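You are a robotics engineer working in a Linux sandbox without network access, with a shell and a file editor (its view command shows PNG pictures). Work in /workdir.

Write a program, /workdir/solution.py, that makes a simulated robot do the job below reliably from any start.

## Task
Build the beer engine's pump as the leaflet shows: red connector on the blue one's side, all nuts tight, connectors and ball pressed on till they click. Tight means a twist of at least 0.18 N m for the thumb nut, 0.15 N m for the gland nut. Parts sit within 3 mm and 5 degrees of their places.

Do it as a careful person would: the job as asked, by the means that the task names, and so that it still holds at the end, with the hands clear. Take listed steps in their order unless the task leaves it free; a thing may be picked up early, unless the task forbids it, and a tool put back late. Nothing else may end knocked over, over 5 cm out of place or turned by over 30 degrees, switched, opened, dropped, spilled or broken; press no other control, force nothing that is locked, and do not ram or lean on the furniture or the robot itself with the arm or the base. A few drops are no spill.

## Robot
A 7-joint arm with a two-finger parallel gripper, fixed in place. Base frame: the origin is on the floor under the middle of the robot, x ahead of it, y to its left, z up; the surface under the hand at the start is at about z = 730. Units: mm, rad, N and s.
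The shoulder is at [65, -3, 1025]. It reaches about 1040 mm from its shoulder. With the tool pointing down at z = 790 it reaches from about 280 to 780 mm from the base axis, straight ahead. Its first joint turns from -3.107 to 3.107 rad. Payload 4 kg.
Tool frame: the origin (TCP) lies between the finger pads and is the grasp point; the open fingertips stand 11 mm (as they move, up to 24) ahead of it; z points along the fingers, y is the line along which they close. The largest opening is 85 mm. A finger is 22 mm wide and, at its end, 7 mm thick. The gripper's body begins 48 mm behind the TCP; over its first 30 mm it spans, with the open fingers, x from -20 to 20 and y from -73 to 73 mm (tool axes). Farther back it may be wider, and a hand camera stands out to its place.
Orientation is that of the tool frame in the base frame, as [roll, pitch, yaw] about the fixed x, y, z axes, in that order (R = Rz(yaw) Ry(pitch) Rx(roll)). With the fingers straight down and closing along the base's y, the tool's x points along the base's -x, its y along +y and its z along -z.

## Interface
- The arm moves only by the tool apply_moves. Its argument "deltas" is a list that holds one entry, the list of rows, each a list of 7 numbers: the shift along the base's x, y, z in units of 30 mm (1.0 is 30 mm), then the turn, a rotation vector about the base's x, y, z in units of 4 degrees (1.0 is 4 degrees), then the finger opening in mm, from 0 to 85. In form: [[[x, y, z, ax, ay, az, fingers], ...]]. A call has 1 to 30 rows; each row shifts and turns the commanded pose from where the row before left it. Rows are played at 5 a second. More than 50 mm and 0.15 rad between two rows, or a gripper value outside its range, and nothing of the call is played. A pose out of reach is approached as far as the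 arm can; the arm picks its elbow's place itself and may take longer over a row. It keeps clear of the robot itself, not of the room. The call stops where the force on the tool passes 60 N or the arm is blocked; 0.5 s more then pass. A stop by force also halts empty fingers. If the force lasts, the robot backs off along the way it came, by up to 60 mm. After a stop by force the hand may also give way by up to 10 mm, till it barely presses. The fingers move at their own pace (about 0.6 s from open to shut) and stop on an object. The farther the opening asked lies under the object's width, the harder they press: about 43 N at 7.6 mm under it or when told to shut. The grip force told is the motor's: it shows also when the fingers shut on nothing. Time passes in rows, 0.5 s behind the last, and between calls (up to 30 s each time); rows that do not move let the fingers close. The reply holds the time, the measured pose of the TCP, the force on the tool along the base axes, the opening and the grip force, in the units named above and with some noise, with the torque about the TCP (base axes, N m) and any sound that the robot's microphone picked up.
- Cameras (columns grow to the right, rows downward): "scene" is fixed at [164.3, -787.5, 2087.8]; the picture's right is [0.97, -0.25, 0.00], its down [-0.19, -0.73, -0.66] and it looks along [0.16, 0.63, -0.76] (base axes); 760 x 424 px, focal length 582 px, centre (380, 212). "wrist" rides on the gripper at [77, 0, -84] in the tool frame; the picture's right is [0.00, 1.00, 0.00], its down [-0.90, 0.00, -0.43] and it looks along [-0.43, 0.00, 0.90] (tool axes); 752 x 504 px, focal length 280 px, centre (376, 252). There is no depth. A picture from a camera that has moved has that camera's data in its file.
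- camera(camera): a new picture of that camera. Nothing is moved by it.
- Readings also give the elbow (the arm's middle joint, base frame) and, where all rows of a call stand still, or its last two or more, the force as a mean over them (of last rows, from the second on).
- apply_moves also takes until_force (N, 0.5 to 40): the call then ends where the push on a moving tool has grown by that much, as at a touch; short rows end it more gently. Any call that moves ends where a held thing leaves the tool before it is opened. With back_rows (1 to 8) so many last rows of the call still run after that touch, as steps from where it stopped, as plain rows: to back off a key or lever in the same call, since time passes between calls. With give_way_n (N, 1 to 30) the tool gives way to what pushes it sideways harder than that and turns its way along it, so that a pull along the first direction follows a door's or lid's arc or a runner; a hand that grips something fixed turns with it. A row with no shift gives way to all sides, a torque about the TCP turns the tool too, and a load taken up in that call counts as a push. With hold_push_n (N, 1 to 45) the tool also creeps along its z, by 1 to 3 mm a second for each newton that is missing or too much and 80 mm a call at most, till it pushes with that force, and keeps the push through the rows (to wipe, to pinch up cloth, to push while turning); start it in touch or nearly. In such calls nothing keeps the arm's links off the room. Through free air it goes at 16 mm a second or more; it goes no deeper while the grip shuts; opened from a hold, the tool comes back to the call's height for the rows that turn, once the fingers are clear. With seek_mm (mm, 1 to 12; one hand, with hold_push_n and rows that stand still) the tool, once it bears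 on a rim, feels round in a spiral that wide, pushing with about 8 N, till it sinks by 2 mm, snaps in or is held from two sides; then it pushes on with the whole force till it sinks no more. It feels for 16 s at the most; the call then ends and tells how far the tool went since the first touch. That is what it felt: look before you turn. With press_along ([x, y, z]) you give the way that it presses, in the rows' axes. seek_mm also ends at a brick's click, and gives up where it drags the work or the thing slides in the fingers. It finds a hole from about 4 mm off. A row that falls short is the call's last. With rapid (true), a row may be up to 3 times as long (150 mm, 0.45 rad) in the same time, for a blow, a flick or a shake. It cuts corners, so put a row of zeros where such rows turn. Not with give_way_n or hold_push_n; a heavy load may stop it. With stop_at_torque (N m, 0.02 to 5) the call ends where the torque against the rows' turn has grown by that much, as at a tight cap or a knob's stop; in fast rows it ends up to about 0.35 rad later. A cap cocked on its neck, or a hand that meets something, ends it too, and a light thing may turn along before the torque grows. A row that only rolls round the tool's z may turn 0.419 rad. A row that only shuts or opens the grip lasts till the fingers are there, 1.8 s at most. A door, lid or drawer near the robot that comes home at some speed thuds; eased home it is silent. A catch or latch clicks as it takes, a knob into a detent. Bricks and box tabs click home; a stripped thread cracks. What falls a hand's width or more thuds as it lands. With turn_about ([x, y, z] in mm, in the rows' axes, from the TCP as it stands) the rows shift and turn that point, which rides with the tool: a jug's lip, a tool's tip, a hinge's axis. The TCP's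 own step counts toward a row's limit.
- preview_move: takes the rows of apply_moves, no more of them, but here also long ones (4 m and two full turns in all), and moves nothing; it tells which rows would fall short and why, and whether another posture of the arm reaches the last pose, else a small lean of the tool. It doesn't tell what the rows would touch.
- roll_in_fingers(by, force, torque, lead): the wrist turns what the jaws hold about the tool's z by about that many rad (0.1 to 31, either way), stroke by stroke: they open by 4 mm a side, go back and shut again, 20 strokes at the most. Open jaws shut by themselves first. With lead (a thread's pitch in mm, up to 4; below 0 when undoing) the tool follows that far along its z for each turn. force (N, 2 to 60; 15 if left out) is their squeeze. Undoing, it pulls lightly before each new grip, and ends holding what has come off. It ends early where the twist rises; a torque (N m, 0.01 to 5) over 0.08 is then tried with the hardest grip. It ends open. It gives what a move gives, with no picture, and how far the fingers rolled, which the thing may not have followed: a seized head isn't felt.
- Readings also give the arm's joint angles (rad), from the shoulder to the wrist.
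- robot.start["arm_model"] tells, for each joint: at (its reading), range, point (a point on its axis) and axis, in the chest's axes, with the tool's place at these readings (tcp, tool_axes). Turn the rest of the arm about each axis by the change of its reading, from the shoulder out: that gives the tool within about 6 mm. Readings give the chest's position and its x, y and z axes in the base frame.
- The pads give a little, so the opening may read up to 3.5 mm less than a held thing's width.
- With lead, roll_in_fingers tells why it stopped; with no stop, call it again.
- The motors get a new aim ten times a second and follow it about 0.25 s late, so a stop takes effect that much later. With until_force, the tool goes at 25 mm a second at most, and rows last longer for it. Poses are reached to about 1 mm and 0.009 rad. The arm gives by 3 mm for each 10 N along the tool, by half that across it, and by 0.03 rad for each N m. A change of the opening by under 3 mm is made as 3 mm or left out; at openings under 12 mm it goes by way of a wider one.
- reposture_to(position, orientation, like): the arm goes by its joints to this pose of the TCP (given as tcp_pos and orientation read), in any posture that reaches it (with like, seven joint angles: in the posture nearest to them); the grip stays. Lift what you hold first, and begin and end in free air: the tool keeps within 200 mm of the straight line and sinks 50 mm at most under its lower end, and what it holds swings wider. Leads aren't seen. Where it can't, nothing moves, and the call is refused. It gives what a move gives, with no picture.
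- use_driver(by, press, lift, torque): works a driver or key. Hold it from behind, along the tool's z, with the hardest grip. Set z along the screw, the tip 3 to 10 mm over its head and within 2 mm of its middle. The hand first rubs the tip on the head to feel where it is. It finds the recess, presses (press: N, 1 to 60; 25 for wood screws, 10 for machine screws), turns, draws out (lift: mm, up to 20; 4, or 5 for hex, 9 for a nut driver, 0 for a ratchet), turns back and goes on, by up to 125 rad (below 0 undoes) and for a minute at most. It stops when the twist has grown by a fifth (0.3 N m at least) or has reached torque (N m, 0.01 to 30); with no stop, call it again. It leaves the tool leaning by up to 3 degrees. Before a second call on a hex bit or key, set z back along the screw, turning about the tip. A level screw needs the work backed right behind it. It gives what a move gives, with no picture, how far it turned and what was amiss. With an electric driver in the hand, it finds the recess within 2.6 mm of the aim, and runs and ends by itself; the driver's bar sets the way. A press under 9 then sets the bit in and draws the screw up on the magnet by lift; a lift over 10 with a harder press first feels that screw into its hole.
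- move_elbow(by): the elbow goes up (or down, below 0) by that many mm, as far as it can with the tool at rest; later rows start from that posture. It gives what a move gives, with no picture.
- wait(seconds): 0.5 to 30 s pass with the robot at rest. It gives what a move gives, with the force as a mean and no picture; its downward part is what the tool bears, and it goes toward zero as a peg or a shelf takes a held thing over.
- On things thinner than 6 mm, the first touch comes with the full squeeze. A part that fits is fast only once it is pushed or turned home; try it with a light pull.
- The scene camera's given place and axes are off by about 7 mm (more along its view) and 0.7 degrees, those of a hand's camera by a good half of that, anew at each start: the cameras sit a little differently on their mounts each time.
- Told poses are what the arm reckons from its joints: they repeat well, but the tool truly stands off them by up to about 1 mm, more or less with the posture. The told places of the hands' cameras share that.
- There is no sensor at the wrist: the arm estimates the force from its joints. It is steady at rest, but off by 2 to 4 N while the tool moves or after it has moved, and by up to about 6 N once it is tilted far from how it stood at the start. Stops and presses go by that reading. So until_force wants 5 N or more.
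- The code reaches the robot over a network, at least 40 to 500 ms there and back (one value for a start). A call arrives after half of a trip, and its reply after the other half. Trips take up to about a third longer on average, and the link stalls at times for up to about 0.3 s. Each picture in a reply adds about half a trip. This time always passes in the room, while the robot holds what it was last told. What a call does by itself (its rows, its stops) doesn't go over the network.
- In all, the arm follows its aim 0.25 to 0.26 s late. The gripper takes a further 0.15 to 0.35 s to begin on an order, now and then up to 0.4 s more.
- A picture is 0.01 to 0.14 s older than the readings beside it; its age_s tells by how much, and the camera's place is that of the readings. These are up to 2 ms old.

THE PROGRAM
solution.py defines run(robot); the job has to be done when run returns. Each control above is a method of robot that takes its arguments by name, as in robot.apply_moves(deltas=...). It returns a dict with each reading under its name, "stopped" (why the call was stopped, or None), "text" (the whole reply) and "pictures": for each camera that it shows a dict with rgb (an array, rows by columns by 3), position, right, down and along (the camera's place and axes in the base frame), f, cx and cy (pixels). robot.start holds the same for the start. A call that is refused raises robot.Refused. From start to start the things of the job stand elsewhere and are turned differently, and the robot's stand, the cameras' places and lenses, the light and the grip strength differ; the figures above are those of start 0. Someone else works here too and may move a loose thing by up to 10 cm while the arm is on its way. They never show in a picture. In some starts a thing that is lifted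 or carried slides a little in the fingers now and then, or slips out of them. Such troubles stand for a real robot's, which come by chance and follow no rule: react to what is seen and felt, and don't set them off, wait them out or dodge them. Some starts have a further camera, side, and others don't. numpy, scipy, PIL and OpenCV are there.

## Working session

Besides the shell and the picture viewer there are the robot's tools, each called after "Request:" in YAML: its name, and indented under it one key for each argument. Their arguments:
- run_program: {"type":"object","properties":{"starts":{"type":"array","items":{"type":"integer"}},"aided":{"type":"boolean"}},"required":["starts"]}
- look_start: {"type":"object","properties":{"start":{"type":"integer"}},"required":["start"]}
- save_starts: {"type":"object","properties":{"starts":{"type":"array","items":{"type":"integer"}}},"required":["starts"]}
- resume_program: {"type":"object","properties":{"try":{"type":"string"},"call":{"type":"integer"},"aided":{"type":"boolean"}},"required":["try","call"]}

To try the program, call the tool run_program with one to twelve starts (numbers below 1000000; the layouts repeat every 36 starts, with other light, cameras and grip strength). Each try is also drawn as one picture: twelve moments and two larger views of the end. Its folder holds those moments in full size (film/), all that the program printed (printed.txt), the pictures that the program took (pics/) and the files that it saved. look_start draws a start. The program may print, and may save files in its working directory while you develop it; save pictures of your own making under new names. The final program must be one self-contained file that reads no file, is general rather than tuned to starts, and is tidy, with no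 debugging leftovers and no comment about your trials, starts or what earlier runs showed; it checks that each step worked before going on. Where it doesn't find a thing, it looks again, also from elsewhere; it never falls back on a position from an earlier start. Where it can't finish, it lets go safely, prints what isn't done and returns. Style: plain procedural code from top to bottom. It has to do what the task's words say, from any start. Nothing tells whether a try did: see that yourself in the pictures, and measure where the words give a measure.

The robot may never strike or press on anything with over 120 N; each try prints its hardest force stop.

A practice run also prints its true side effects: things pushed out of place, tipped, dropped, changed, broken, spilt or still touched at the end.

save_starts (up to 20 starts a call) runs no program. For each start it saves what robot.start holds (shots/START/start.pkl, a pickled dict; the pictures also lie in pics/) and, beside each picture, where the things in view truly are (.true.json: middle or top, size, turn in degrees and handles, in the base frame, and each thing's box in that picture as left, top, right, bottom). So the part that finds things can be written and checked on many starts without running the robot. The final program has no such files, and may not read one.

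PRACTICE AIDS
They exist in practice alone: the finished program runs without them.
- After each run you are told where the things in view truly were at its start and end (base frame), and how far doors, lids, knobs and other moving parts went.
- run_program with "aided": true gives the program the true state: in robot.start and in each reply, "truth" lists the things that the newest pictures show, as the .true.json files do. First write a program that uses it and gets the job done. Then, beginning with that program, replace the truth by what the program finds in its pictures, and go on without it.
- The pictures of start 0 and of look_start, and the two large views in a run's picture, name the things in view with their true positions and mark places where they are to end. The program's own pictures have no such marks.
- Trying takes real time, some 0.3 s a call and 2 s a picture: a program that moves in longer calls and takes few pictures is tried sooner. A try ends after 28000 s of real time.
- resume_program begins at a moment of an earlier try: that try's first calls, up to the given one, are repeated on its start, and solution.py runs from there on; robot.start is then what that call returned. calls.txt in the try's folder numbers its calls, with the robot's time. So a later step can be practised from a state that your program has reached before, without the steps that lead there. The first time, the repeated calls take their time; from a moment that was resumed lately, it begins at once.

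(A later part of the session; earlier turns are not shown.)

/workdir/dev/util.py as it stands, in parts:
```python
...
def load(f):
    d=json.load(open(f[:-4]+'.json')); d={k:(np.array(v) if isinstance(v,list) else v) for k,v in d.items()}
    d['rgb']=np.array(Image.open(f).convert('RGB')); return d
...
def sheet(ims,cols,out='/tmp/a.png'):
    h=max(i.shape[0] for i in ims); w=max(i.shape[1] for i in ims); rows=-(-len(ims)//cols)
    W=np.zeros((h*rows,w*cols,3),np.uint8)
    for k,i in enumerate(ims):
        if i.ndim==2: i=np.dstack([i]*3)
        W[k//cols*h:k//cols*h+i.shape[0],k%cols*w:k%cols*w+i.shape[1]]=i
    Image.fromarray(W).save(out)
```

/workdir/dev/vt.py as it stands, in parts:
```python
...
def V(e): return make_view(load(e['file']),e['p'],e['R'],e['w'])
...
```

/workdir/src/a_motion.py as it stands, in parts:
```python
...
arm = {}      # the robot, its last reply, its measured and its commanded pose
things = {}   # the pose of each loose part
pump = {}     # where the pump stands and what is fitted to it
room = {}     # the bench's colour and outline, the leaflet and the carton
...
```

```bash
cd /workdir; sed -n '/> survey/,$p' runs/017_start103/out.txt | cut -c1-230 | head -105
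```

```text
    > survey [474.01 419.52 730.  ] [-0.57  2.2  -6.72  0.74  1.17 -1.22] 16 10
== foot valve 37
  38 82s take_standing/take/look_from/travel   ('tcp', array([166.4, 475.3, 926.8])) F [ 0.   0.8 -0.8] w 32.0 0.0 q [ 0.17 -0.1   1.07  0.15] 
  39 83s take_standing/take/look_from/travel   ('tcp', array([166.4, 476. , 896.8])) F [0.3 0.6 1.1] w 32.0 0.1 q [ 0.16 -0.11  0.99  0.15] 
  40 pic 18 take_standing/take/look_from/look
    > confirm foot valve True [167.03 477.49 730.  ] [0. 0. 1.] 0.92
  41 85s take_standing/take/travel   ('tcp', array([165.9, 477.6, 811.3])) F [-1.9 -1.   2.2] w 32.0 0.0 q [ 0.13 -0.12  0.78  0.16] 
  42 86s take_standing/take/travel   ('tcp', array([166.4, 477.3, 796.1])) F [ 0.1 -0.6 -0.2] w 32.0 0.1 q [ 0.13 -0.13  0.74  0.17] 
  43 pic 19 take_standing/take/look
    > confirm foot valve True [166.2  477.85 730.  ] [0. 0. 1.] 0.93
    > confirm foot valve True [166.29 477.8  730.  ] [0. 0. 1.] 0.83
  44 88s take_standing/take  until_force=12 ('tcp', array([165.9, 477.6, 774.5])) F [0.7 0.2 1.9] w 32.0 0.1 q [ 0.12 -0.13  0.69  0.17] 
  45 90s take_standing/take/settle   ('tcp', array([166.5, 478. , 774.7])) F [ 0.8 -0.3  2.8] w 32.0 0.1 q [ 0.12 -0.13  0.68  0.16] 
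  46 91s take_standing/take/settle   ('tcp', array([166.1, 477.9, 775.8])) F [ 0.7 -0.1  0.5] w 32.0 0.0 q [ 0.12 -0.13  0.69  0.16] 
  47 92s take_standing/take/settle   ('tcp', array([166.1, 477.8, 775.6])) F [0.7 0.  0.4] w 32.0 0.1 q [ 0.12 -0.13  0.69  0.16] 
  48 93s take_standing/take/settle   ('tcp', array([166. , 477.8, 774.6])) F [-1.5 -0.1  1.4] w 32.0 0.0 q [ 0.13 -0.13  0.68  0.15] 
  49 94s take_standing/take   ('tcp', array([166.1, 478.1, 771.9])) F [0. 1. 2.] w 32.0 0.0 q [ 0.13 -0.13  0.68  0.15] 
  50 95s take_standing/take/set_grip   ('tcp', array([166.1, 478.3, 772. ])) F [0.1 1.  2.5] w 15.6 37.0 q [ 0.13 -0.13  0.68  0.15] 
  51 96s take_standing/take/pause wait  ('tcp', array([166.1, 478.2, 772. ])) F [-0.1  1.   2.5] w 15.6 36.6 q [ 0.13 -0.13  0.68  0.15] 
  52 98s take_standing/take   ('part', array([228.75, 213.91,  20.3 ])) F [ 1.3 -0.7  1.8] w 15.6 37.2 q [ 0.15 -0.14  0.73  0.16] 
  53 pic 20 take_standing/take/look
    > check_hold foot valve [ 0.49  0.08 42.  ] [ 0.  0. -1.] [0.9, 0.94]
  54 103s bring/travel   ('part', array([  0.51,   0.34, 184.6 ])) F [ 0.6 -1.3  0.9] w 15.6 37.2 q [ 0.37 -0.26  1.37  0.01] 
  55 104s bring/travel   ('part', array([  0.13,   0.91, 164.2 ])) F [-0.4  0.3 -0.4] w 15.6 37.0 q [ 0.36 -0.26  1.31  0.02] 
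  56 pic 21 bring/look
    > check_hold foot valve [ 0.01  0.16 42.  ] [ 0.  0. -1.] [0.95, 0.96]
    > refit_pump 0.66 [473.64 419.11 730.  ] 0.84
    > sight foot valve [ 0.09 -0.01] 0.8
  57 109s bring/hold_at  until_force=10 ('part', array([ 0.53,  0.62, 62.8 ])) F [ 0.7 -0.8  2.7] w 15.6 36.8 q [ 0.34 -0.3   1.07  0.06] 
  58 110s bring/hold_at/settle   ('part', array([ 0.57,  0.26, 62.5 ])) F [-3.2 -0.2  1. ] w 15.6 37.3 q [ 0.35 -0.3   1.07  0.06] 
  59 111s bring/hold_at/settle   ('part', array([ 0.65,  0.2 , 63.5 ])) F [-0.3  0.6  2.1] w 15.6 37.0 q [ 0.35 -0.3   1.08  0.06] 
  60 112s bring/hold_at/settle   ('part', array([-0.36, -0.17, 63.2 ])) F [-0.2  0.1  1.4] w 15.6 36.8 q [ 0.35 -0.3   1.08  0.06] 
  61 114s bring/hold_at/settle   ('part', array([ 0.57,  0.3 , 62.2 ])) F [-0.2  1.   1.1] w 15.6 36.4 q [ 0.35 -0.29  1.07  0.05] 
  62 pic 22 bring/look
    > check_hold foot valve [ 0.32  0.46 42.  ] [ 0.  0. -1.] [0.94, 0.64]
    > sight foot valve [ 0.14 -0.21] 0.76
  63 116s feel_in/hold_at  until_force=10 ('part', array([ 0.59,  0.23, 43.  ])) F [-0.6  1.4  2. ] w 15.6 36.2 q [ 0.34 -0.3   1.03  0.07] 
  64 117s feel_in/hold_at/settle   ('part', array([ 0.95, -0.02, 44.4 ])) F [ 0.1 -0.9  1.7] w 15.6 36.7 q [ 0.34 -0.3   1.02  0.06] 
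  65 118s feel_in/hold_at/settle   ('part', array([-0.44, -0.19, 44.  ])) F [ 1.2 -0.4  2.5] w 15.6 36.9 q [ 0.34 -0.3   1.03  0.06] 
  66 119s feel_in/hold_at/settle   ('part', array([ 0.67, -0.7 , 43.9 ])) F [ 0.1 -0.9  1.2] w 15.6 37.3 q [ 0.34 -0.3   1.04  0.06] 
  67 120s feel_in/hold_at/settle   ('part', array([ 0.5 ,  0.41, 44.2 ])) F [-0.2 -0.1  1.9] w 15.6 36.8 q [ 0.34 -0.3   1.04  0.06] 
  68 122s feel_in/lower  until_force=7 ('part', array([ 0.4 ,  0.03, 26.  ])) F [-0.9 -1.3  6.4] w 15.6 36.6 q [ 0.33 -0.31  1.    0.06] 
  69 124s let_go/set_grip   ('tcp', array([473.1, 420. , 797.9])) F [ 0.4 -1.8  2.3] w 27.5 0.0 q [ 0.33 -0.31  1.    0.06] 
  70 125s let_go/rise   ('tcp', array([473.7, 419.2, 819.8])) F [-0.3 -0.2  0.2] w 27.5 0.1 q [ 0.33 -0.3   1.04  0.06] 
  71 128s measure/inspect/look_from/travel   ('tcp', array([457.5, 421.8, 927.2])) F [-0.1 -0.6  0.4] w 60.5 0.0 q [ 0.53 -0.38  1.28 -0.66] 
  72 pic 23 measure/inspect/look_from/look
  73 132s measure/inspect/look_from/travel   ('tcp', array([474.4, 404.6, 927.4])) F [ 0.5 -1.4  2. ] w 60.5 0.1 q [ 0.09 -0.07  1.24  0.97] 
  74 pic 24 measure/inspect/look_from/look
    > refit_pump 0.68 [473.57 419.15 730.  ] 0.84
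    > measure foot valve (array([ 0.44,  0.38, 23.4 ]), np.float64(0.020116133618504645)) 0.85
== bottom seal 74
  75 137s take_standing/take/look_from/travel   ('tcp', array([ 80.7, 611.6, 922. ])) F [ 1.2 -0.7  1.5] w 74.5 0.1 q [ 0.12 -0.09  1.32  0.1 ] 
  76 138s take_standing/take/look_from/travel   ('tcp', array([ 80.7, 611.3, 877.1])) F [ 1.4 -3.5  1.9] w 74.5 0.0 q [ 0.11 -0.09  1.21  0.1 ] 
  77 pic 25 take_standing/take/look_from/look
    > confirm bottom seal True [ 81.48 613.9  730.  ] [0. 0. 1.] 0.91
  78 140s take_standing/take/travel   ('tcp', array([ 80.2, 614.7, 785.5])) F [ 0.9 -0.1 -0.8] w 74.5 0.0 q [ 0.12 -0.12  1.02  0.11] 
  79 141s take_standing/take/travel   ('tcp', array([ 79.6, 614.7, 770.8])) F [ 0.  -0.3  1.9] w 74.5 0.1 q [ 0.12 -0.12  0.99  0.11] 
  80 pic 26 take_standing/take/look
    > confirm bottom seal True [ 81.23 614.31 730.  ] [0. 0. 1.] 0.9
    > confirm bottom seal True [ 81.27 614.26 730.  ] [0. 0. 1.] 0.88
  81 143s take_standing/take  until_force=12 ('tcp', array([ 79.8, 614.9, 755.4])) F [-0.7 -2.7  0. ] w 74.5 0.0 q [ 0.11 -0.12  0.96  0.11] 
  82 144s take_standing/take/settle   ('tcp', array([ 81.2, 614.5, 755.5])) F [-0.1  0.5 -1.9] w 74.5 0.1 q [ 0.11 -0.12  0.96  0.12] 
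  83 145s take_standing/take/settle   ('tcp', array([ 81.6, 614.5, 754.1])) F [-0.5 -1.5 -0.5] w 74.5 0.1 q [ 0.11 -0.12  0.96  0.12] 
  84 146s take_standing/take/settle   ('tcp', array([ 80.6, 613.7, 755.3])) F [-1.  -0.4 -0.4] w 74.5 0.1 q [ 0.11 -0.12  0.96  0.11] 
  85 147s take_standing/take/settle   ('tcp', array([ 81.5, 614.6, 755.6])) F [ 0.2 -1.1 -0.1] w 74.5 0.0 q [ 0.11 -0.12  0.96  0.11] 
  86 148s take_standing/take   ('tcp', array([ 81.4, 614.5, 752. ])) F [-1.  -1.5  0.3] w 74.5 0.0 q [ 0.11 -0.12  0.96  0.11] 
  87 150s take_standing/take/set_grip   ('tcp', array([ 81.5, 614.6, 752.2])) F [-1.  -1.5  0.4] w 61.5 0.0 q [ 0.11 -0.12  0.95  0.11] 
  88 151s take_standing/take/set_grip   ('tcp', array([ 81.5, 614.6, 752.4])) F [-2.2 -2.1  1. ] w 55.1 1.1 q [ 0.11 -0.12  0.96  0.11] 
  89 152s take_standing/take/pause wait  ('tcp', array([ 81.5, 614.6, 752.3])) F [-2.2 -2.   0.8] w 55.1 1.3 q [ 0.11 -0.12  0.96  0.11] 
  90 154s take_standing/take   ('part', array([389.38, 200.15,  20.1 ])) F [-1.7 -0.3  1. ] w 55.1 1.2 q [ 0.11 -0.11  0.99  0.1 ] 
  91 pic 27 take_standing/take/look
    > check_hold bottom seal [-3.69 -0.26 29.23] [ 0.06 -0.   -1.  ] [0.65, 0.86]
  92 159s bring/travel   ('part', array([  1.22,   1.16, 177.09])) F [-1.5 -2.8  1.4] w 54.4 0.0 q [ 0.41 -0.27  1.21 -0.14] 
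  93 160s bring/travel   ('part', array([  1.38,   1.04, 165.69])) F [0.3 1.7 2.1] w 54.4 0.0 q [ 0.4  -0.27  1.18 -0.14] 
  94 pic 28 bring/look
bottom seal: it slipped out of the fingers
  95 162s make_safe/rise   ('tcp', array([473.9, 420.6, 954.3])) F [ 1.8 -1.2  0. ] w 54.4 0.1 q [ 0.41 -0.26  1.26 -0.15] 
== bottom seal 95
  96 164s take_standing/move_aside/take_anyhow/take/look_from/travel   ('tcp', array([406.4, 311.7, 932.4])) F [-0.7  0.3  1.1] w 44.5 0.0 q [ 0.5  -0.27  1.07 -0.3 ] 
  97 166s take_standing/move_aside/take_anyhow/take/look_from/travel   ('tcp', array([405.8, 312. , 886.6])) F [0.7 0.2 0.6] w 44.5 0.0 q [ 0.47 -0.3   0.95 -0.27] 
  98 pic 29 take_standing/move_aside/take_anyhow/take/look_from/look
    > confirm thumb nut 4 True [406.78 311.72 730.  ] [0. 0. 1.] 0.92
  99 168s take_standing/move_aside/take_anyhow/take/travel   ('tcp', array([404.9, 312.3, 784.8])) F [ 0.  -0.1  1.4] w 44.5 0.0 q [ 0.37 -0.4   0.69 -0.2 ] 
  100 pic 30 take_standing/move_aside/take_anyhow/take/look
    > confirm thumb nut 4 True [406.51 312.22 730.  ] [0. 0. 1.] 0.85
    > confirm thumb nut 4 True [406.57 312.1  730.  ] [0. 0. 1.] 0.85
  101 170s take_standing/move_aside/take_anyhow/take  until_force=12 ('tcp', array([404.6, 312.7, 764.6])) F [ 0.8 -3.4 -0.2] w 44.5 0.1 q [ 0.35 -0.41  0.64 -0.18] 
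  102 171s take_standing/move_aside/take_anyhow/take/settle   ('tcp', array([406.8, 312.1, 764.2])) F [1.5 0.5 1.1] w 44.5 0.1 q [ 0.36 -0.41  0.65 -0.2 ] 
  103 172s take_standing/move_aside/take_anyhow/take   ('tcp', array([406.8, 311.9, 761.2])) F [-1.8 -0.6  2.5] w 44.5 0.0 q [ 0.35 -0.41  0.65 -0.19] 
  104 174s take_standing/move_aside/take_anyhow/take/set_grip   ('tcp', array([406.9, 312. , 761.6])) F [-0.8 -1.1  2.2] w 25.2 37.0 q [ 0.35 -0.41  0.64 -0.19] 
  105 176s take_standing/move_aside/take_anyhow/take/pause wait  ('tcp', array([406.9, 312. , 761.6])) F [-0.7 -0.9  2. ] w 25.2 37.2 q [ 0.35 -0.41  0.64 -0.19] 
  106 177s take_standing/move_aside/take_anyhow/take   ('part', array([-46.26, 117.43,  20.3 ])) F [-1.3  1.  -1.2] w 25.2 37.4 q [ 0.37 -0.39  0.69 -0.21] 
  107 pic 31 take_standing/move_aside/take_anyhow/take/look
    > check_hold thumb nut 4 [-4.17  0.17 36.41] [ 0.06  0.   -1.  ] [0.69, 0.89]
  108 182s take_standing/move_aside/take_anyhow/set_down/travel   ('part', array([273.54, 184.19, 179.69])) F [-0.3 -1.3 -0.7] w 25.2 37.1 q [ 0.14 -0.09  1.11  0.1 ] 
  109 184s take_standing/move_aside/take_anyhow/set_down/travel   ('part', array([273.26, 183.5 ,  20.49])) F [-1.6 -2.5  1.3] w 25.2 36.5 q [ 0.12 -0.14  0.72  0.14] 
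  110 186s take_standing/move_aside/take_anyhow/set_down  until_force=8 ('part', array([272.65, 183.49,   4.69])) F [-0.3 -0.7  0.8] w 25.2 37.0 q [ 0.12 -0.14  0.69  0.14] 
  111 188s take_standing/move_aside/take_anyhow/set_down  until_force=6 ('part', array([272.79, 183.52,  -0.91])) F [ 0.2 -1.7  0.9] w 25.2 37.5 q [ 0.12 -0.14  0.68  0.14] 
  112 189s take_standing/move_aside/take_anyhow/set_down/let_go/set_grip   ('tcp', array([164.2, 531.9, 765.9])) F [ 0.4 -1.6  1.4] w 44.5 0.0 q [ 0.12 -0.14  0.68  0.14] 
  113 190s take_standing/move_aside/take_anyhow/set_down/let_go/rise   ('tcp', array([163.6, 531.5, 805.9])) F [ 0.3 -0.3  0.1] w 44.5 0.0 q [ 0.12 -0.12  0.76  0.13] 
  114 194s take_standing/move_aside/take_anyhow/take/look_from/travel   ('tcp', array([325.1, 361.2, 941.6])) F [-0.1  1.4  1. ] w 36.4 0.0 q [ 0.17 -0.08  1.05  0.55] 
  115 196s take_standing/move_aside/take_anyhow/take/look_from/travel   ('tcp', array([324.6, 360.8, 881.8])) F [ 0.2 -1.8  1.8] w 36.4 0.1 q [ 0.17 -0.11  0.88  0.57] 
  116 pic 32 take_standing/move_aside/take_anyhow/take/look_from/look
    > confirm gland seal True [325.04 361.57 730.  ] [0. 0. 1.] 0.95
  117 198s take_standing/move_aside/take_anyhow/take/travel   ('tcp', array([323.6, 361.6, 824.8])) F [-0.5 -0.7  0.6] w 36.4 0.1 q [ 0.15 -0.13  0.72  0.58] 
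```

```bash
cd /workdir; cat > dev/o.sh <<'E'
# usage: o.sh run from to
awk -v a=$2 -v b=$3 '{ if ($1+0>0) n=$1+0; if (n>=a && n<=b) print }' /workdir/runs/$1/out.txt | sed "s/take_standing\///; s/('tcp', array(/t/; s/('part', array(/P/; s/]))/]/; s/  */ /g; s/\[ /[/g; s/np.float64//; s/until_force/uf/; s/look_from/lf/; s/array//g" | grep -v "settle" | cut -c1-${4:-200}
E
bash dev/o.sh 017_start82 37 60; echo; bash dev/o.sh 017_start94 38 58; echo; bash dev/o.sh 017_start76 215 245
```

```text
 37 pic 17 survey/lf/look
 > search foot valve [374.35 -81.41 730. ] 0.76
 > search bottom seal [351.91 117.76 730. ] 0.79
 > search piston [534.13 398.26 730. ] 0.68
 > search flap valve [446.3 136.34 730. ] 0.74
 > search top seal [405.04 406.72 730. ] 0.74
 > search top block [557.91 -277.96 730. ] 0.69
 > search thumb nut 1 [322.39 18.15 730. ] 0.79
 > search thumb nut 2 [437.04 -262.31 730. ] 0.77
 > search thumb nut 3 [312.7 -106.74 730. ] 0.78
 > search thumb nut 4 [566.97 -461.04 730. ] 0.67
 > search gland seal [532.95 82.3 730. ] 0.81
 > search gland nut [309.58 -188.37 730. ] 0.72
 > search blue connector [377.18 -353.57 739.3 ] 0.62
 > search red connector [375.02 -281.54 739.3 ] 0.63
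 > search barrel [430.11 269.5 730. ] 0.45
 > search ball [622.51 -430.57 737.61] 0.67
 > survey [501.66 -40.65 730. ] [-5.89 1.4 -6.85 -1.56 4.59 -3.34] 16 10
== foot valve 37
 38 74s take/lf/travel t[374.1, -80.9, 926.1] F [-0.4 0. 1.6] w 32.5 0.0 q [0.14 -0.04 0.88 -0.21] 
 39 75s take/lf/travel t[373.2, -80.3, 895.2] F [-2. -1.2 1.3] w 32.5 0.1 q [0.14 -0.05 0.76 -0.2 ] 
 40 pic 18 take/lf/look
 > confirm foot valve True [373.63 -81.19 730. ] [0. 0. 1.] 0.55
 41 76s take/travel t[372.8, -80.2, 810. ] F [-2.1 -1.8 0.4] w 32.5 0.1 q [0.1 -0.11 0.45 -0.15] 
 42 77s take/travel t[372.8, -80.3, 795.8] F [-0.3 -0.5 0.3] w 32.5 0.0 q [0.09 -0.12 0.4 -0.14] 
 43 pic 19 take/look
 > search foot valve [374.59 -81.37 730. ] 0.29
 44 79s take/confirm/find/lf/travel t[371.9, -79.3, 966.3] F [-2.2 -3.9 0.3] w 84.7 0.1 q [0.23 -0.03 1.01 -0.56] 
 45 pic 20 take/confirm/find/lf/look
 46 82s take/confirm/find/lf/travel t[372.1, -80.9, 965.7] F [-1.6 -1.8 1.1] w 84.7 0.1 q [0.11 -0.02 1.01 0.64] 
 47 pic 21 take/confirm/find/lf/look
 > search foot valve [373.98 -80.53 730. ] 0.73
 > confirm foot valve False [373.98 -80.53 730. ] [0. 0. 1.] 0.73
 48 85s take/lf/travel t[373.5, -79.6, 895.9] F [-0.9 -1.2 0.7] w 31.5 0.1 q [0.22 -0.08 0.76 -0.18] 
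 49 pic 22 take/lf/look
 > confirm foot valve True [373.53 -81.47 730. ] [0. 0. 1.] 0.49
 50 86s take/travel t[373.2, -80.8, 811.3] F [-2.8 -0.7 1.4] w 31.5 0.0 q [0.17 -0.17 0.46 -0.09] 
 51 87s take/travel t[372.3, -80.3, 794.9] F [0.5 -0.4 0.7] w 31.5 0.1 q [0.15 -0.18 0.4 -0.07] 
 52 pic 23 take/look
 > search foot valve [374.53 -81.16 730. ] 0.24
 53 89s take/confirm/find/lf/travel t[371.1, -79.6, 966.4] F [-2.2 -1.4 0.7] w 85.1 0.1 q [0.31 -0.04 1.01 -0.55] 
 54 pic 24 take/confirm/find/lf/look
 55 92s take/confirm/find/lf/travel t[371.2, -81.1, 966. ] F [-0.3 -0.5 1.2] w 85.1 0.0 q [0.18 -0.03 1.01 0.65] 
 56 pic 25 take/confirm/find/lf/look
 > search foot valve [373.84 -80.57 730. ] 0.75
 > confirm foot valve False [373.84 -80.57 730. ] [0. 0. 1.] 0.75
 57 94s take/lf/travel t[372.8, -79.8, 896.4] F [-1. -1.4 1.7] w 31.9 0.0 q [0.29 -0.1 0.77 -0.15] 
 58 pic 26 take/lf/look
 > confirm foot valve True [373.46 -80.86 730. ] [0. 0. 1.] 0.53
 59 96s take/travel t[372.6, -80.2, 810.7] F [-2.9 -0.4 1.9] w 31.9 0.1 q [0.25 -0.24 0.47 -0.01] 
 60 97s take/travel t[372.6, -80. , 795.3] F [-1.4 -0.7 0.7] w 31.9 0.1 q [0.23 -0.27 0.41 0.01] 

 38 87s move_aside/take_anyhow/take/lf/travel t[372.8, 53.8, 944. ] F [-0.1 0.2 -0.3] w 32.3 0.1 q [0.26 0.14 0.89 -1.41] 
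 39 90s move_aside/take_anyhow/take/lf/travel t[310.4, 42.8, 926. ] F [0.6 0.8 -2. ] w 32.3 0.1 q [0.46 0.06 1. -2.54] 
 40 91s move_aside/take_anyhow/take/lf/travel t[311. , 43.6, 896. ] F [0.7 1. 0.7] w 32.3 0.1 q [0.45 0.03 0.89 -2.51] 
 41 pic 18 move_aside/take_anyhow/take/lf/look
 > confirm foot valve True [294.32 23.26 730. ] [0. 0. 1.] 0.66
 42 94s move_aside/take_anyhow/take/travel t[292.5, 23.8, 811.8] F [0.2 -0.9 0.8] w 32.3 0.1 q [0.4 -0.07 0.52 -2.38] 
 43 95s move_aside/take_anyhow/take/travel t[293.3, 24.2, 796.6] F [-0.7 -0.1 1.1] w 32.3 0.0 q [0.38 -0.1 0.46 -2.36] 
 44 pic 19 move_aside/take_anyhow/take/look
 > search foot valve [293.54 22.51 730. ] 0.38
 45 100s move_aside/take_anyhow/take/confirm/find/lf/travel t[291.9, 23.9, 968.1] F [0.6 0.4 -1.4] w 84.8 0.2 q [0.29 0.03 1.01 -0.64] 
 46 pic 20 move_aside/take_anyhow/take/confirm/find/lf/look
 47 103s move_aside/take_anyhow/take/confirm/find/lf/travel t[292.3, 22.6, 967.8] F [-0.1 0.3 -0.3] w 84.8 0.0 q [0.36 0.04 1.01 0.56] 
 48 pic 21 move_aside/take_anyhow/take/confirm/find/lf/look
 > search foot valve [294.67 22.71 730. ] 0.81
 > confirm foot valve False [294.67 22.71 730. ] [0. 0. 1.] 0.81
 49 110s move_aside/take_anyhow/take/lf/travel t[309.6, 42.3, 895.5] F [0.3 0.1 -0.2] w 32.0 0.0 q [0.28 0.07 0.89 -2.57] 
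 50 pic 22 move_aside/take_anyhow/take/lf/look
 > confirm foot valve True [294.28 22.83 730. ] [0. 0. 1.] 0.77
 51 112s move_aside/take_anyhow/take/travel t[293.2, 23.4, 810.9] F [-0.4 0.1 -1.5] w 32.0 0.1 q [0.27 0.03 0.52 -2.49] 
 52 114s move_aside/take_anyhow/take/travel t[293.2, 24. , 796. ] F [-0.3 -1.3 1.2] w 32.0 0.2 q [0.26 0.01 0.46 -2.48] 
 53 pic 23 move_aside/take_anyhow/take/look
 > search foot valve [293.48 22.7 730. ] 0.37
 54 118s move_aside/take_anyhow/take/confirm/find/lf/travel t[292.2, 23.6, 967.3] F [0.6 -0.9 -0.8] w 85.1 0.1 q [0.14 0.01 1.01 -0.61] 
 55 pic 24 move_aside/take_anyhow/take/confirm/find/lf/look
 56 122s move_aside/take_anyhow/take/confirm/find/lf/travel t[291.7, 21.9, 966.8] F [-0.5 -1.2 0.8] w 85.1 0.1 q [0.21 0.02 1.01 0.59] 
 57 pic 25 move_aside/take_anyhow/take/confirm/find/lf/look
 > search foot valve [294.98 22.95 730. ] 0.74
 > confirm foot valve False [294.98 22.95 730. ] [0. 0. 1.] 0.74
 58 129s move_aside/take_anyhow/take/lf/travel t[310.3, 42.5, 895.4] F [0.3 0.5 -0.1] w 31.7 0.0 q [0.09 0.12 0.89 -2.63] 

 219 353s feel_in/lower uf=7 P[-0.69, -0.03, 25.6 ] F [-3.1 0.4 5.7] w 15.9 35.9 q [0.12 -0.11 0.99 -0. ] 
 220 355s let_go/set_grip t[500.3, 400.1, 798.4] F [-1.9 1.1 0.8] w 27.5 0.0 q [0.12 -0.11 0.99 -0. ] 
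 221 356s let_go/rise t[500.7, 400.5, 820.4] F [-0.3 1.2 3.6] w 27.5 0.0 q [0.12 -0.11 1.03 -0.01] 
 222 359s measure/inspect/lf/travel t[483.6, 402.9, 926.8] F [0.1 0.9 1.1] w 60.3 0.0 q [0.31 -0.22 1.26 -0.78] 
 223 pic 74 measure/inspect/lf/look
 224 363s measure/inspect/lf/travel t[500.2, 384.8, 926. ] F [1.7 0.2 0.9] w 60.3 0.0 q [-0.12 0.08 1.25 0.87] 
 225 pic 75 measure/inspect/lf/look
 > refit_pump 0.38 [501.35 401.11 730.21] 0.65
 > measure foot valve (([-0.52, 0.18, 26.44]), (0.02425318104520311)) 0.87
== bottom seal 225
 226 366s take/lf/travel t[388.3, 186.9, 921.5] F [0.1 3.2 0.6] w 74.5 0.0 q [0.13 -0.05 0.9 0.07] 
 227 367s take/lf/travel t[387.8, 186.6, 876. ] F [-1.3 1.6 2.4] w 74.5 0.0 q [0.16 -0.09 0.76 0.11] 
 228 pic 76 take/lf/look
 > confirm bottom seal True [389.27 186.77 730. ] [0. 0. 1.] 0.9
 229 369s take/travel t[388.6, 186.5, 784.3] F [-0.1 1.4 3.1] w 74.5 0.1 q [0.11 -0.13 0.48 0.15] 
 230 370s take/travel t[388.4, 186.4, 769.3] F [-0.6 2.8 3.6] w 74.5 0.1 q [0.1 -0.14 0.43 0.15] 
 231 pic 77 take/look
 > search bottom seal [391.06 179.66 730. ] 0.38
 232 372s take/confirm/find/lf/travel t[385.3, 186.6, 966.3] F [0.1 0.4 -0.1] w 85.3 0.1 q [0.34 -0.1 1.05 -0.49] 
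 233 pic 78 take/confirm/find/lf/look
 234 375s take/confirm/find/lf/travel t[387.1, 184.2, 966.6] F [-0.6 -0.2 0.3] w 85.3 0.0 q [0.17 -0.05 1.05 0.66] 
 235 pic 79 take/confirm/find/lf/look
 > search bottom seal [389.51 186.95 730. ] 0.87
 > confirm bottom seal False [389.51 186.95 730. ] [0. 0. 1.] 0.87
 236 377s take/lf/travel t[388.2, 186.1, 875.5] F [-1. 0.5 0.7] w 74.5 0.1 q [0.26 -0.14 0.77 0.16] 
 237 pic 80 take/lf/look
 > confirm bottom seal True [389.24 186.66 730. ] [0. 0. 1.] 0.89
 238 378s take/travel t[388.2, 186.2, 784.7] F [-0.2 3.3 1.9] w 74.5 0.0 q [0.18 -0.22 0.48 0.23] 
 239 379s take/travel t[387.4, 186.5, 769.3] F [-0.1 1.1 1.4] w 74.5 0.1 q [0.16 -0.23 0.43 0.24] 
 240 pic 81 take/look
 > search bottom seal [389.89 199.34 730. ] 0.36
 241 381s take/confirm/find/lf/travel t[386. , 186.2, 966.5] F [-1.5 2.2 0.3] w 85.3 0.1 q [0.48 -0.14 1.06 -0.44] 
 242 pic 82 take/confirm/find/lf/look
 243 384s take/confirm/find/lf/travel t[386.9, 185. , 966.3] F [-0.2 1.2 1.3] w 85.3 0.1 q [0.24 -0.07 1.05 0.68] 
 244 pic 83 take/confirm/find/lf/look
 > search bottom seal [389.61 187.06 730. ] 0.88
 > confirm bottom seal False [389.61 187.06 730. ] [0. 0. 1.] 0.88
 245 386s take/lf/travel t[388. , 186.4, 875.2] F [1.5 1.2 2. ] w 74.5 0.1 q [0.36 -0.19 0.78 0.21] 
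```

```bash
cd /workdir; cat >> dev/vt.py <<'E'
def plog(run):
    d='/workdir/runs/'+run; L=pickle.load(open(d+'/pics.pkl','rb'))
    f=[x for x in sorted(glob.glob(d+'/pics/*.png'),key=lambda x:int(os.path.basename(x).split('_')[0])) if not os.path.basename(x).startswith('000')]
    for e,a in zip(L,f): e['file']=a
    return [None]+L
def VV(e): arm['trim']=e['trim']; return V(e)
def state(run,call=10**9):
    fs=sorted((int(re.findall(r'state(\d+)',f)[0]),f) for f in glob.glob('/workdir/runs/'+run+'/state*.pkl')); f=[x for x in fs if x[0]<=call] or fs[:1]
    a,t,p,r=pickle.load(open(f[-1][1],'rb')); arm.update(a); things.clear(); things.update(t); pump.clear(); pump.update(p); room.update(r)
def restore(e):
    arm.update(p=e['p'],R=e['R'],width=e['w'],held=e['held'],hold=e['hold'],trim=e['trim']); pump['p'],pump['R'],pump['fitted']=e['pump'][0],e['pump'][1],dict(e['pump'][2]); things.clear(); things.update(e['things'])
E
cat > dev/v.py <<'E'
"""v.py cols scale run:pic[,pic..] ... [crop=x0,y0,x1,y1]"""
from vt import *
cols=int(sys.argv[1]); sc=float(sys.argv[2]); ims=[]; crop=None
for a in sys.argv[3:]:
    if a.startswith('crop='): crop=list(map(int,a[5:].split(','))); continue
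    run,n=a.split(':'); L=plog(run)
    for i in n.split(','):
        e=L[int(i)]; im=load(e['file'])['rgb']
        if crop: im=im[crop[1]:crop[3],crop[0]:crop[2]]
        im=cv2.resize((255*(im/255.)**0.8).astype(np.uint8),None,fx=sc,fy=sc,interpolation=cv2.INTER_AREA if sc<1 else cv2.INTER_CUBIC); cv2.putText(im,run[9:]+':'+i+' '+e['tag'].split(':')[0],(3,12),0,.42,(255,0,255)); ims.append(im)
sheet(ims,cols)
E
python3 dev/v.py 3 1.3 crop=216,90,536,370 017_start82:18,19 017_start94:19 017_start76:77 017_start103:26,27 && echo ok
```

```text
ok
```

View /tmp/a.png

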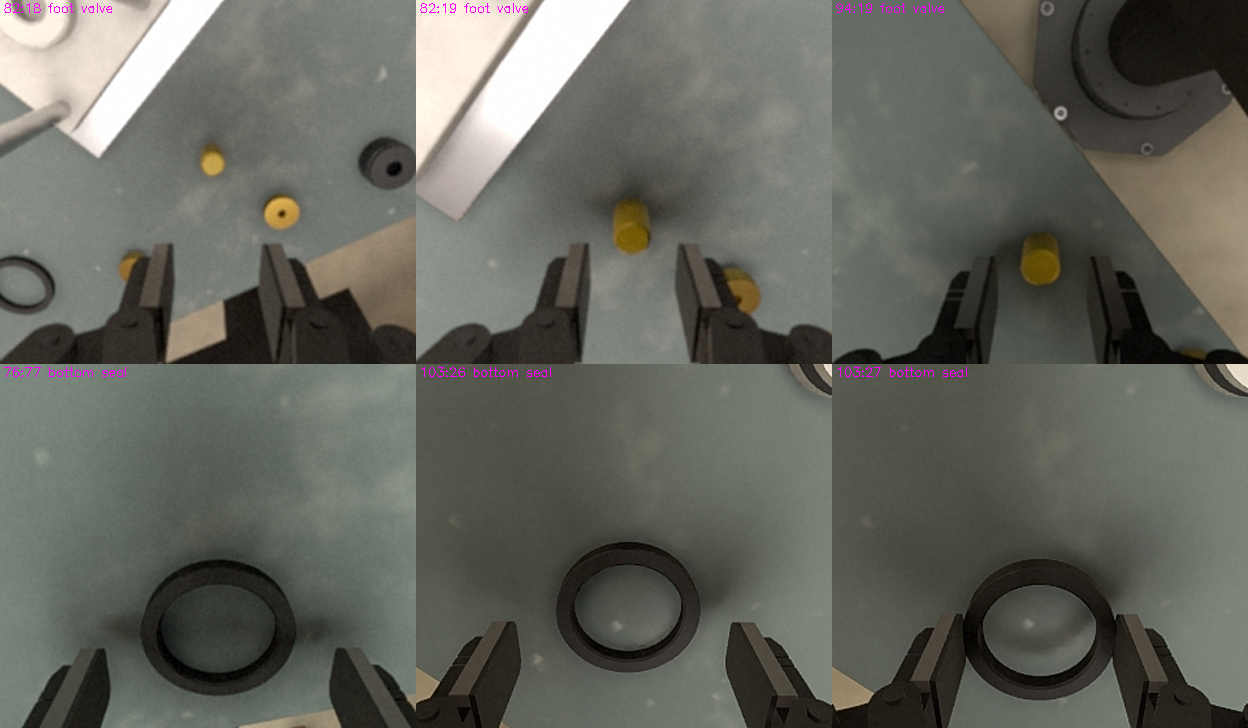

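```bash
cd /workdir; grep -h "check_hold" runs/017_*/out.txt | grep ">" | sed 's/    > check_hold //' | sort | awk '{print}' | cut -c1-100 | head -70; bash dev/o.sh 017_start86 85 125 170
```

```text
ball [ 2.1  15.56 18.72] [-0.02 -0.99 -0.12] [0.74, 0.67]
ball [22.69  0.48 18.3 ] [-0.99  0.   -0.12] [0.77, 0.78]
barrel [ 0.1  -0.19 86.  ] [ 0.  0. -1.] [0.63, 0.68]
barrel [ 0.16  0.21 86.  ] [ 0.  0. -1.] [0.69, 0.7]
barrel [ 0.3   0.28 86.  ] [ 0.  0. -1.] [0.65, 0.66]
barrel [-0.06  0.23 86.7 ] [ 0.  0. -1.] [0.73, 0.76]
blue connector [-21.1   -0.15  16.24] [ 1.  0. -0.] [0.69, 0.83]
blue connector [-21.4   -0.36  16.5 ] [ 1.  0. -0.] [0.72, 0.83]
blue connector [-22.13  -0.4   16.14] [ 1.  0. -0.] [0.81, 0.81]
blue connector [21.69  0.29 16.37] [-1. -0.  0.] [0.77, 0.81]
bottom seal [ 0.07  0.27 22.5 ] [ 0.  0. -1.] [0.25, 0.26]
bottom seal [ 0.18 -0.38 22.5 ] [ 0.  0. -1.] [0.37, 0.51]
bottom seal [ 0.29  0.62 22.1 ] [ 0. -0. -1.] [0.25, 0.3]
bottom seal [ 0.33 -0.05 22.3 ] [-0. -0. -1.] [0.6, 0.7]
bottom seal [ 0.36  0.86 22.1 ] [ 0. -0. -1.] [0.26, 0.37]
bottom seal [ 1.04 -0.36 33.56] [-0.05 -0.04 -1.  ] [0.44, 0.66]
bottom seal [ 1.41  0.09 31.92] [ 0.28  0.01 -0.96] [0.42, 0.62]
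bottom seal [ 4.25  0.3  32.  ] [ 0.17  0.01 -0.99] [0.39, 0.54]
bottom seal [-0.11  0.34 22.1 ] [ 0. -0. -1.] [0.42, 0.52]
bottom seal [-3.19 -0.07 29.98] [ 0.07 -0.   -1.  ] [0.63, 0.82]
bottom seal [-3.69 -0.26 29.23] [ 0.06 -0.   -1.  ] [0.65, 0.86]
flap valve [ 0.04  0.57 29.1 ] [-0. -0. -1.] [0.67, 0.75]
flap valve [ 0.41 -0.54 28.8 ] [-0.  0. -1.] [0.52, 0.64]
flap valve [ 0.48 -0.18 28.8 ] [-0.  0. -1.] [0.55, 0.5]
foot valve [ 0.01  0.16 42.  ] [ 0.  0. -1.] [0.95, 0.96]
foot valve [ 0.1   0.47 42.3 ] [ 0.  0. -1.] [0.8, 0.78]
foot valve [ 0.21 -0.13 42.3 ] [ 0. -0. -1.] [0.91, 0.95]
foot valve [ 0.23  0.01 42.3 ] [ 0.  0. -1.] [0.96, 0.94]
foot valve [ 0.26  0.17 42.3 ] [ 0.  0. -1.] [0.87, 0.86]
foot valve [ 0.32  0.38 42.5 ] [ 0. -0. -1.] [0.92, 0.91]
foot valve [ 0.32  0.46 42.  ] [ 0.  0. -1.] [0.94, 0.64]
foot valve [ 0.32 -0.02 42.5 ] [ 0. -0. -1.] [0.85, 0.83]
foot valve [ 0.36  0.33 42.59] [ 0. -0. -1.] [0.88, 0.86]
foot valve [ 0.46  0.67 42.3 ] [ 0. -0. -1.] [0.78, 0.55]
foot valve [ 0.49  0.08 42.  ] [ 0.  0. -1.] [0.9, 0.94]
foot valve [ 0.5   0.52 42.59] [ 0. -0. -1.] [0.9, 0.78]
foot valve [ 0.68  0.75 42.5 ] [ 0. -0. -1.] [0.92, 0.87]
foot valve [-0.25  0.46 42.3 ] [-0.  0. -1.] [0.95, 0.86]
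foot valve [-0.26  0.55 42.6 ] [ 0. -0. -1.] [0.85, 0.85]
foot valve [-0.27 -0.3  42.29] [ 0.  0. -1.] [0.8, 0.81]
foot valve [-0.38  0.14 42.29] [ 0.  0. -1.] [0.77, 0.87]
foot valve [-0.52  0.44 42.1 ] [-0. -0. -1.] [0.93, 0.75]
foot valve [-0.54  0.41 42.1 ] [-0. -0. -1.] [0.9, 0.87]
foot valve [-0.56  0.34 42.1 ] [-0. -0. -1.] [0.91, 0.9]
foot valve [-0.85 -0.94 42.3 ] [ 0.  0. -1.] [0.81, 0.84]
foot valve [-8.18 -0.73 43.54] [ 0.2   0.   -0.98] [0.78, 0.8]
gland nut [ 0.56 -0.43 32.4 ] [ 0.  0. -1.] [0.71, 0.73]
gland nut [-6.21  0.11 33.74] [ 0.2  -0.   -0.98] [0.66, 0.77]
gland seal [ 0.05  0.11 25.9 ] [ 0. -0. -1.] [0.79, 0.63]
gland seal [-1.17 -0.56 26.4 ] [-0. -0. -1.] [0.62, 0.51]
piston [  0.84   0.28 146.69] [-0. -0. -1.] [0.87, 0.9]
piston [ -0.38   0.35 146.3 ] [ 0. -0. -1.] [0.87, 0.89]
piston [ -0.5    0.14 146.5 ] [ 0.  0. -1.] [0.79, 0.78]
piston [ -0.78  -0.02 146.5 ] [ 0.  0. -1.] [0.76, 0.78]
red connector [-20.41  -0.27  16.26] [1. 0. 0.] [0.79, 0.9]
thumb nut 1 [-3.57 -0.42 36.41] [-0.01  0.   -1.  ] [0.6, 0.79]
thumb nut 2 [-0.77 -0.12 31.3 ] [-0.  0. -1.] [0.75, 0.88]
thumb nut 2 [-6.99 -0.08 39.59] [ 0.07  0.   -1.  ] [0.56, 0.8]
thumb nut 3 [-3.55 -0.1  34.94] [ 0.07  0.01 -1.  ] [0.74, 0.96]
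thumb nut 4 [-0.47  0.12 31.4 ] [-0. -0. -1.] [0.76, 0.9]
thumb nut 4 [-3.89  0.18 35.6 ] [ 0.03  0.   -1.  ] [0.69, 0.87]
thumb nut 4 [-4.17  0.17 36.41] [ 0.06  0.   -1.  ] [0.69, 0.89]
thumb nut 4 [-6.32 -0.25 32.49] [ 0.2  -0.   -0.98] [0.85, 0.78]
top seal [-3.36 -0.01 30.27] [ 0.06 -0.   -1.  ] [0.5, 0.76]
top seal [-8.08  0.7  23.52] [ 0.43  0.   -0.9 ] [0.49, 0.54]
 85 120s feel_in/lower uf=7 P[-1.18, 0.2 , 26. ] F [-2.1 -1.7 6.8] w 15.6 31.0 q [0.29 -0.29 0.72 0.35] 
 86 121s let_go/set_grip t[433.7, 283.7, 798.3] F [-0.9 -1.3 0.1] w 27.6 0.1 q [0.29 -0.29 0.72 0.35] 
 87 122s let_go/rise t[433.3, 283.5, 820.5] F [-0.4 -0.4 -0.5] w 27.6 0.1 q [0.3 -0.27 0.77 0.34] 
 88 125s measure/inspect/lf/travel t[432.2, 267.5, 926.6] F [-0.7 0.3 -1.8] w 60.8 0.0 q [0.14 -0.08 1.02 1.01] 
 89 pic 31 measure/inspect/lf/look
 90 129s measure/inspect/lf/travel t[418. , 287.5, 926.3] F [-0.2 -0.6 0.2] w 60.8 0.0 q [0.58 -0.31 1.06 -0.64] 
 91 pic 32 measure/inspect/lf/look
 > refit_pump 0.27 [433.26 283.21 730. ] 0.79
 > measure foot valve (([-0.08, 0.03, 22.87]), (0.007568980464853158)) 0.74
== bottom seal 91
 92 132s take/lf/travel t[195.1, 378.7, 920.8] F [1.2 -0.8 0. ] w 74.9 0.1 q [0.16 -0.07 0.93 0.07] 
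 93 133s take/lf/travel t[195.5, 378.4, 874.8] F [-1.4 -0.4 0.6] w 74.9 0.0 q [0.18 -0.11 0.79 0.1 ] 
 94 pic 33 take/lf/look
 > confirm bottom seal True [195.34 377.07 730. ] [0. 0. 1.] 0.82
 95 134s take/travel t[194.7, 378.1, 768.5] F [-0.7 -1. 0.2] w 74.9 0.1 q [0.12 -0.15 0.48 0.14] 
 96 pic 34 take/look
 > confirm bottom seal True [195.48 376.92 730. ] [0. 0. 1.] 0.71
 > confirm bottom seal True [195.44 376.98 730. ] [0. 0. 1.] 0.75
 97 136s take uf=12 t[194.7, 378. , 753.1] F [-0.1 -0.3 0.8] w 74.9 0.0 q [0.1 -0.16 0.44 0.14] 
 102 140s take t[195.7, 377.5, 751.8] F [-1.1 -1.5 0.6] w 74.9 0.2 q [0.1 -0.16 0.45 0.15] 
 103 141s take/set_grip t[195.6, 377.4, 751.7] F [-1. -1.5 0.6] w 61.6 0.0 q [0.1 -0.16 0.45 0.15] 
 104 143s take/set_grip t[195.7, 377.5, 751.9] F [-0.8 -1.4 0.5] w 55.6 0.7 q [0.1 -0.16 0.45 0.15] 
 105 144s take/pause wait t[195.7, 377.5, 752.1] F [-0.8 -1.8 0.4] w 54.1 0.8 q [0.1 -0.16 0.45 0.15] 
 106 145s take P[114.91, -229.03, 20.3 ] F [-0.3 -2.2 0.2] w 53.6 0.0 q [0.11 -0.14 0.5 0.14] 
 107 pic 35 take/look
 > check_hold bottom seal [-0.11 0.34 22.1 ] [0. -0. -1.] [0.42, 0.52]
 108 149s bring/travel P[-0.23, -1.18, 184.3 ] F [-1. -0.3 0.8] w 53.6 0.1 q [0.39 -0.21 1.09 0.1 ] 
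 109 150s bring/travel P[-0.04, -0.67, 163.4 ] F [-0.9 0.2 0.6] w 53.6 0.0 q [0.42 -0.24 1.03 0.13] 
 110 pic 36 bring/look
 > check_hold bottom seal [0.29 0.62 22.1 ] [0. -0. -1.] [0.25, 0.3]
 > refit_pump 0.4 [433.11 282.86 730. ] 0.79
 > sight bottom seal [-0.54 0.19] 0.61
 111 154s bring/hold_at uf=10 P[-0.03, -0.22, 63. ] F [1. -1. 1.1] w 53.6 0.1 q [0.34 -0.3 0.77 0.18] 
 116 pic 37 bring/look
 > check_hold bottom seal [0.36 0.86 22.1 ] [0. -0. -1.] [0.26, 0.37]
 > sight bottom seal [-1.11 -0.21] 0.72
 117 159s feel_in/hold_at uf=10 P[-0.93, -1.1 , 43.7 ] F [0.2 -0.6 1.5] w 53.6 0.0 q [0.32 -0.32 0.71 0.2 ] 
 122 164s feel_in/lower uf=7 P[-0.74, -0.32, 24.2 ] F [0.5 -0.6 4. ] w 53.6 0.6 q [0.32 -0.35 0.67 0.23] 
 123 165s let_go/set_grip t[432.4, 284.4, 775.3] F [1.5 -0.2 1.1] w 63.7 0.1 q [0.32 -0.35 0.67 0.23] 
 124 166s let_go/rise t[433.3, 284.4, 800.8] F [-1.1 -0.9 -0.1] w 63.7 0.1 q [0.34 -0.33 0.73 0.21] 
 125 169s measure/inspect/lf/travel t[416.8, 287.7, 928.2] F [-0.3 0.3 -0.6] w 60.8 0.1 q [0.62 -0.33 1.07 -0.61] 
```

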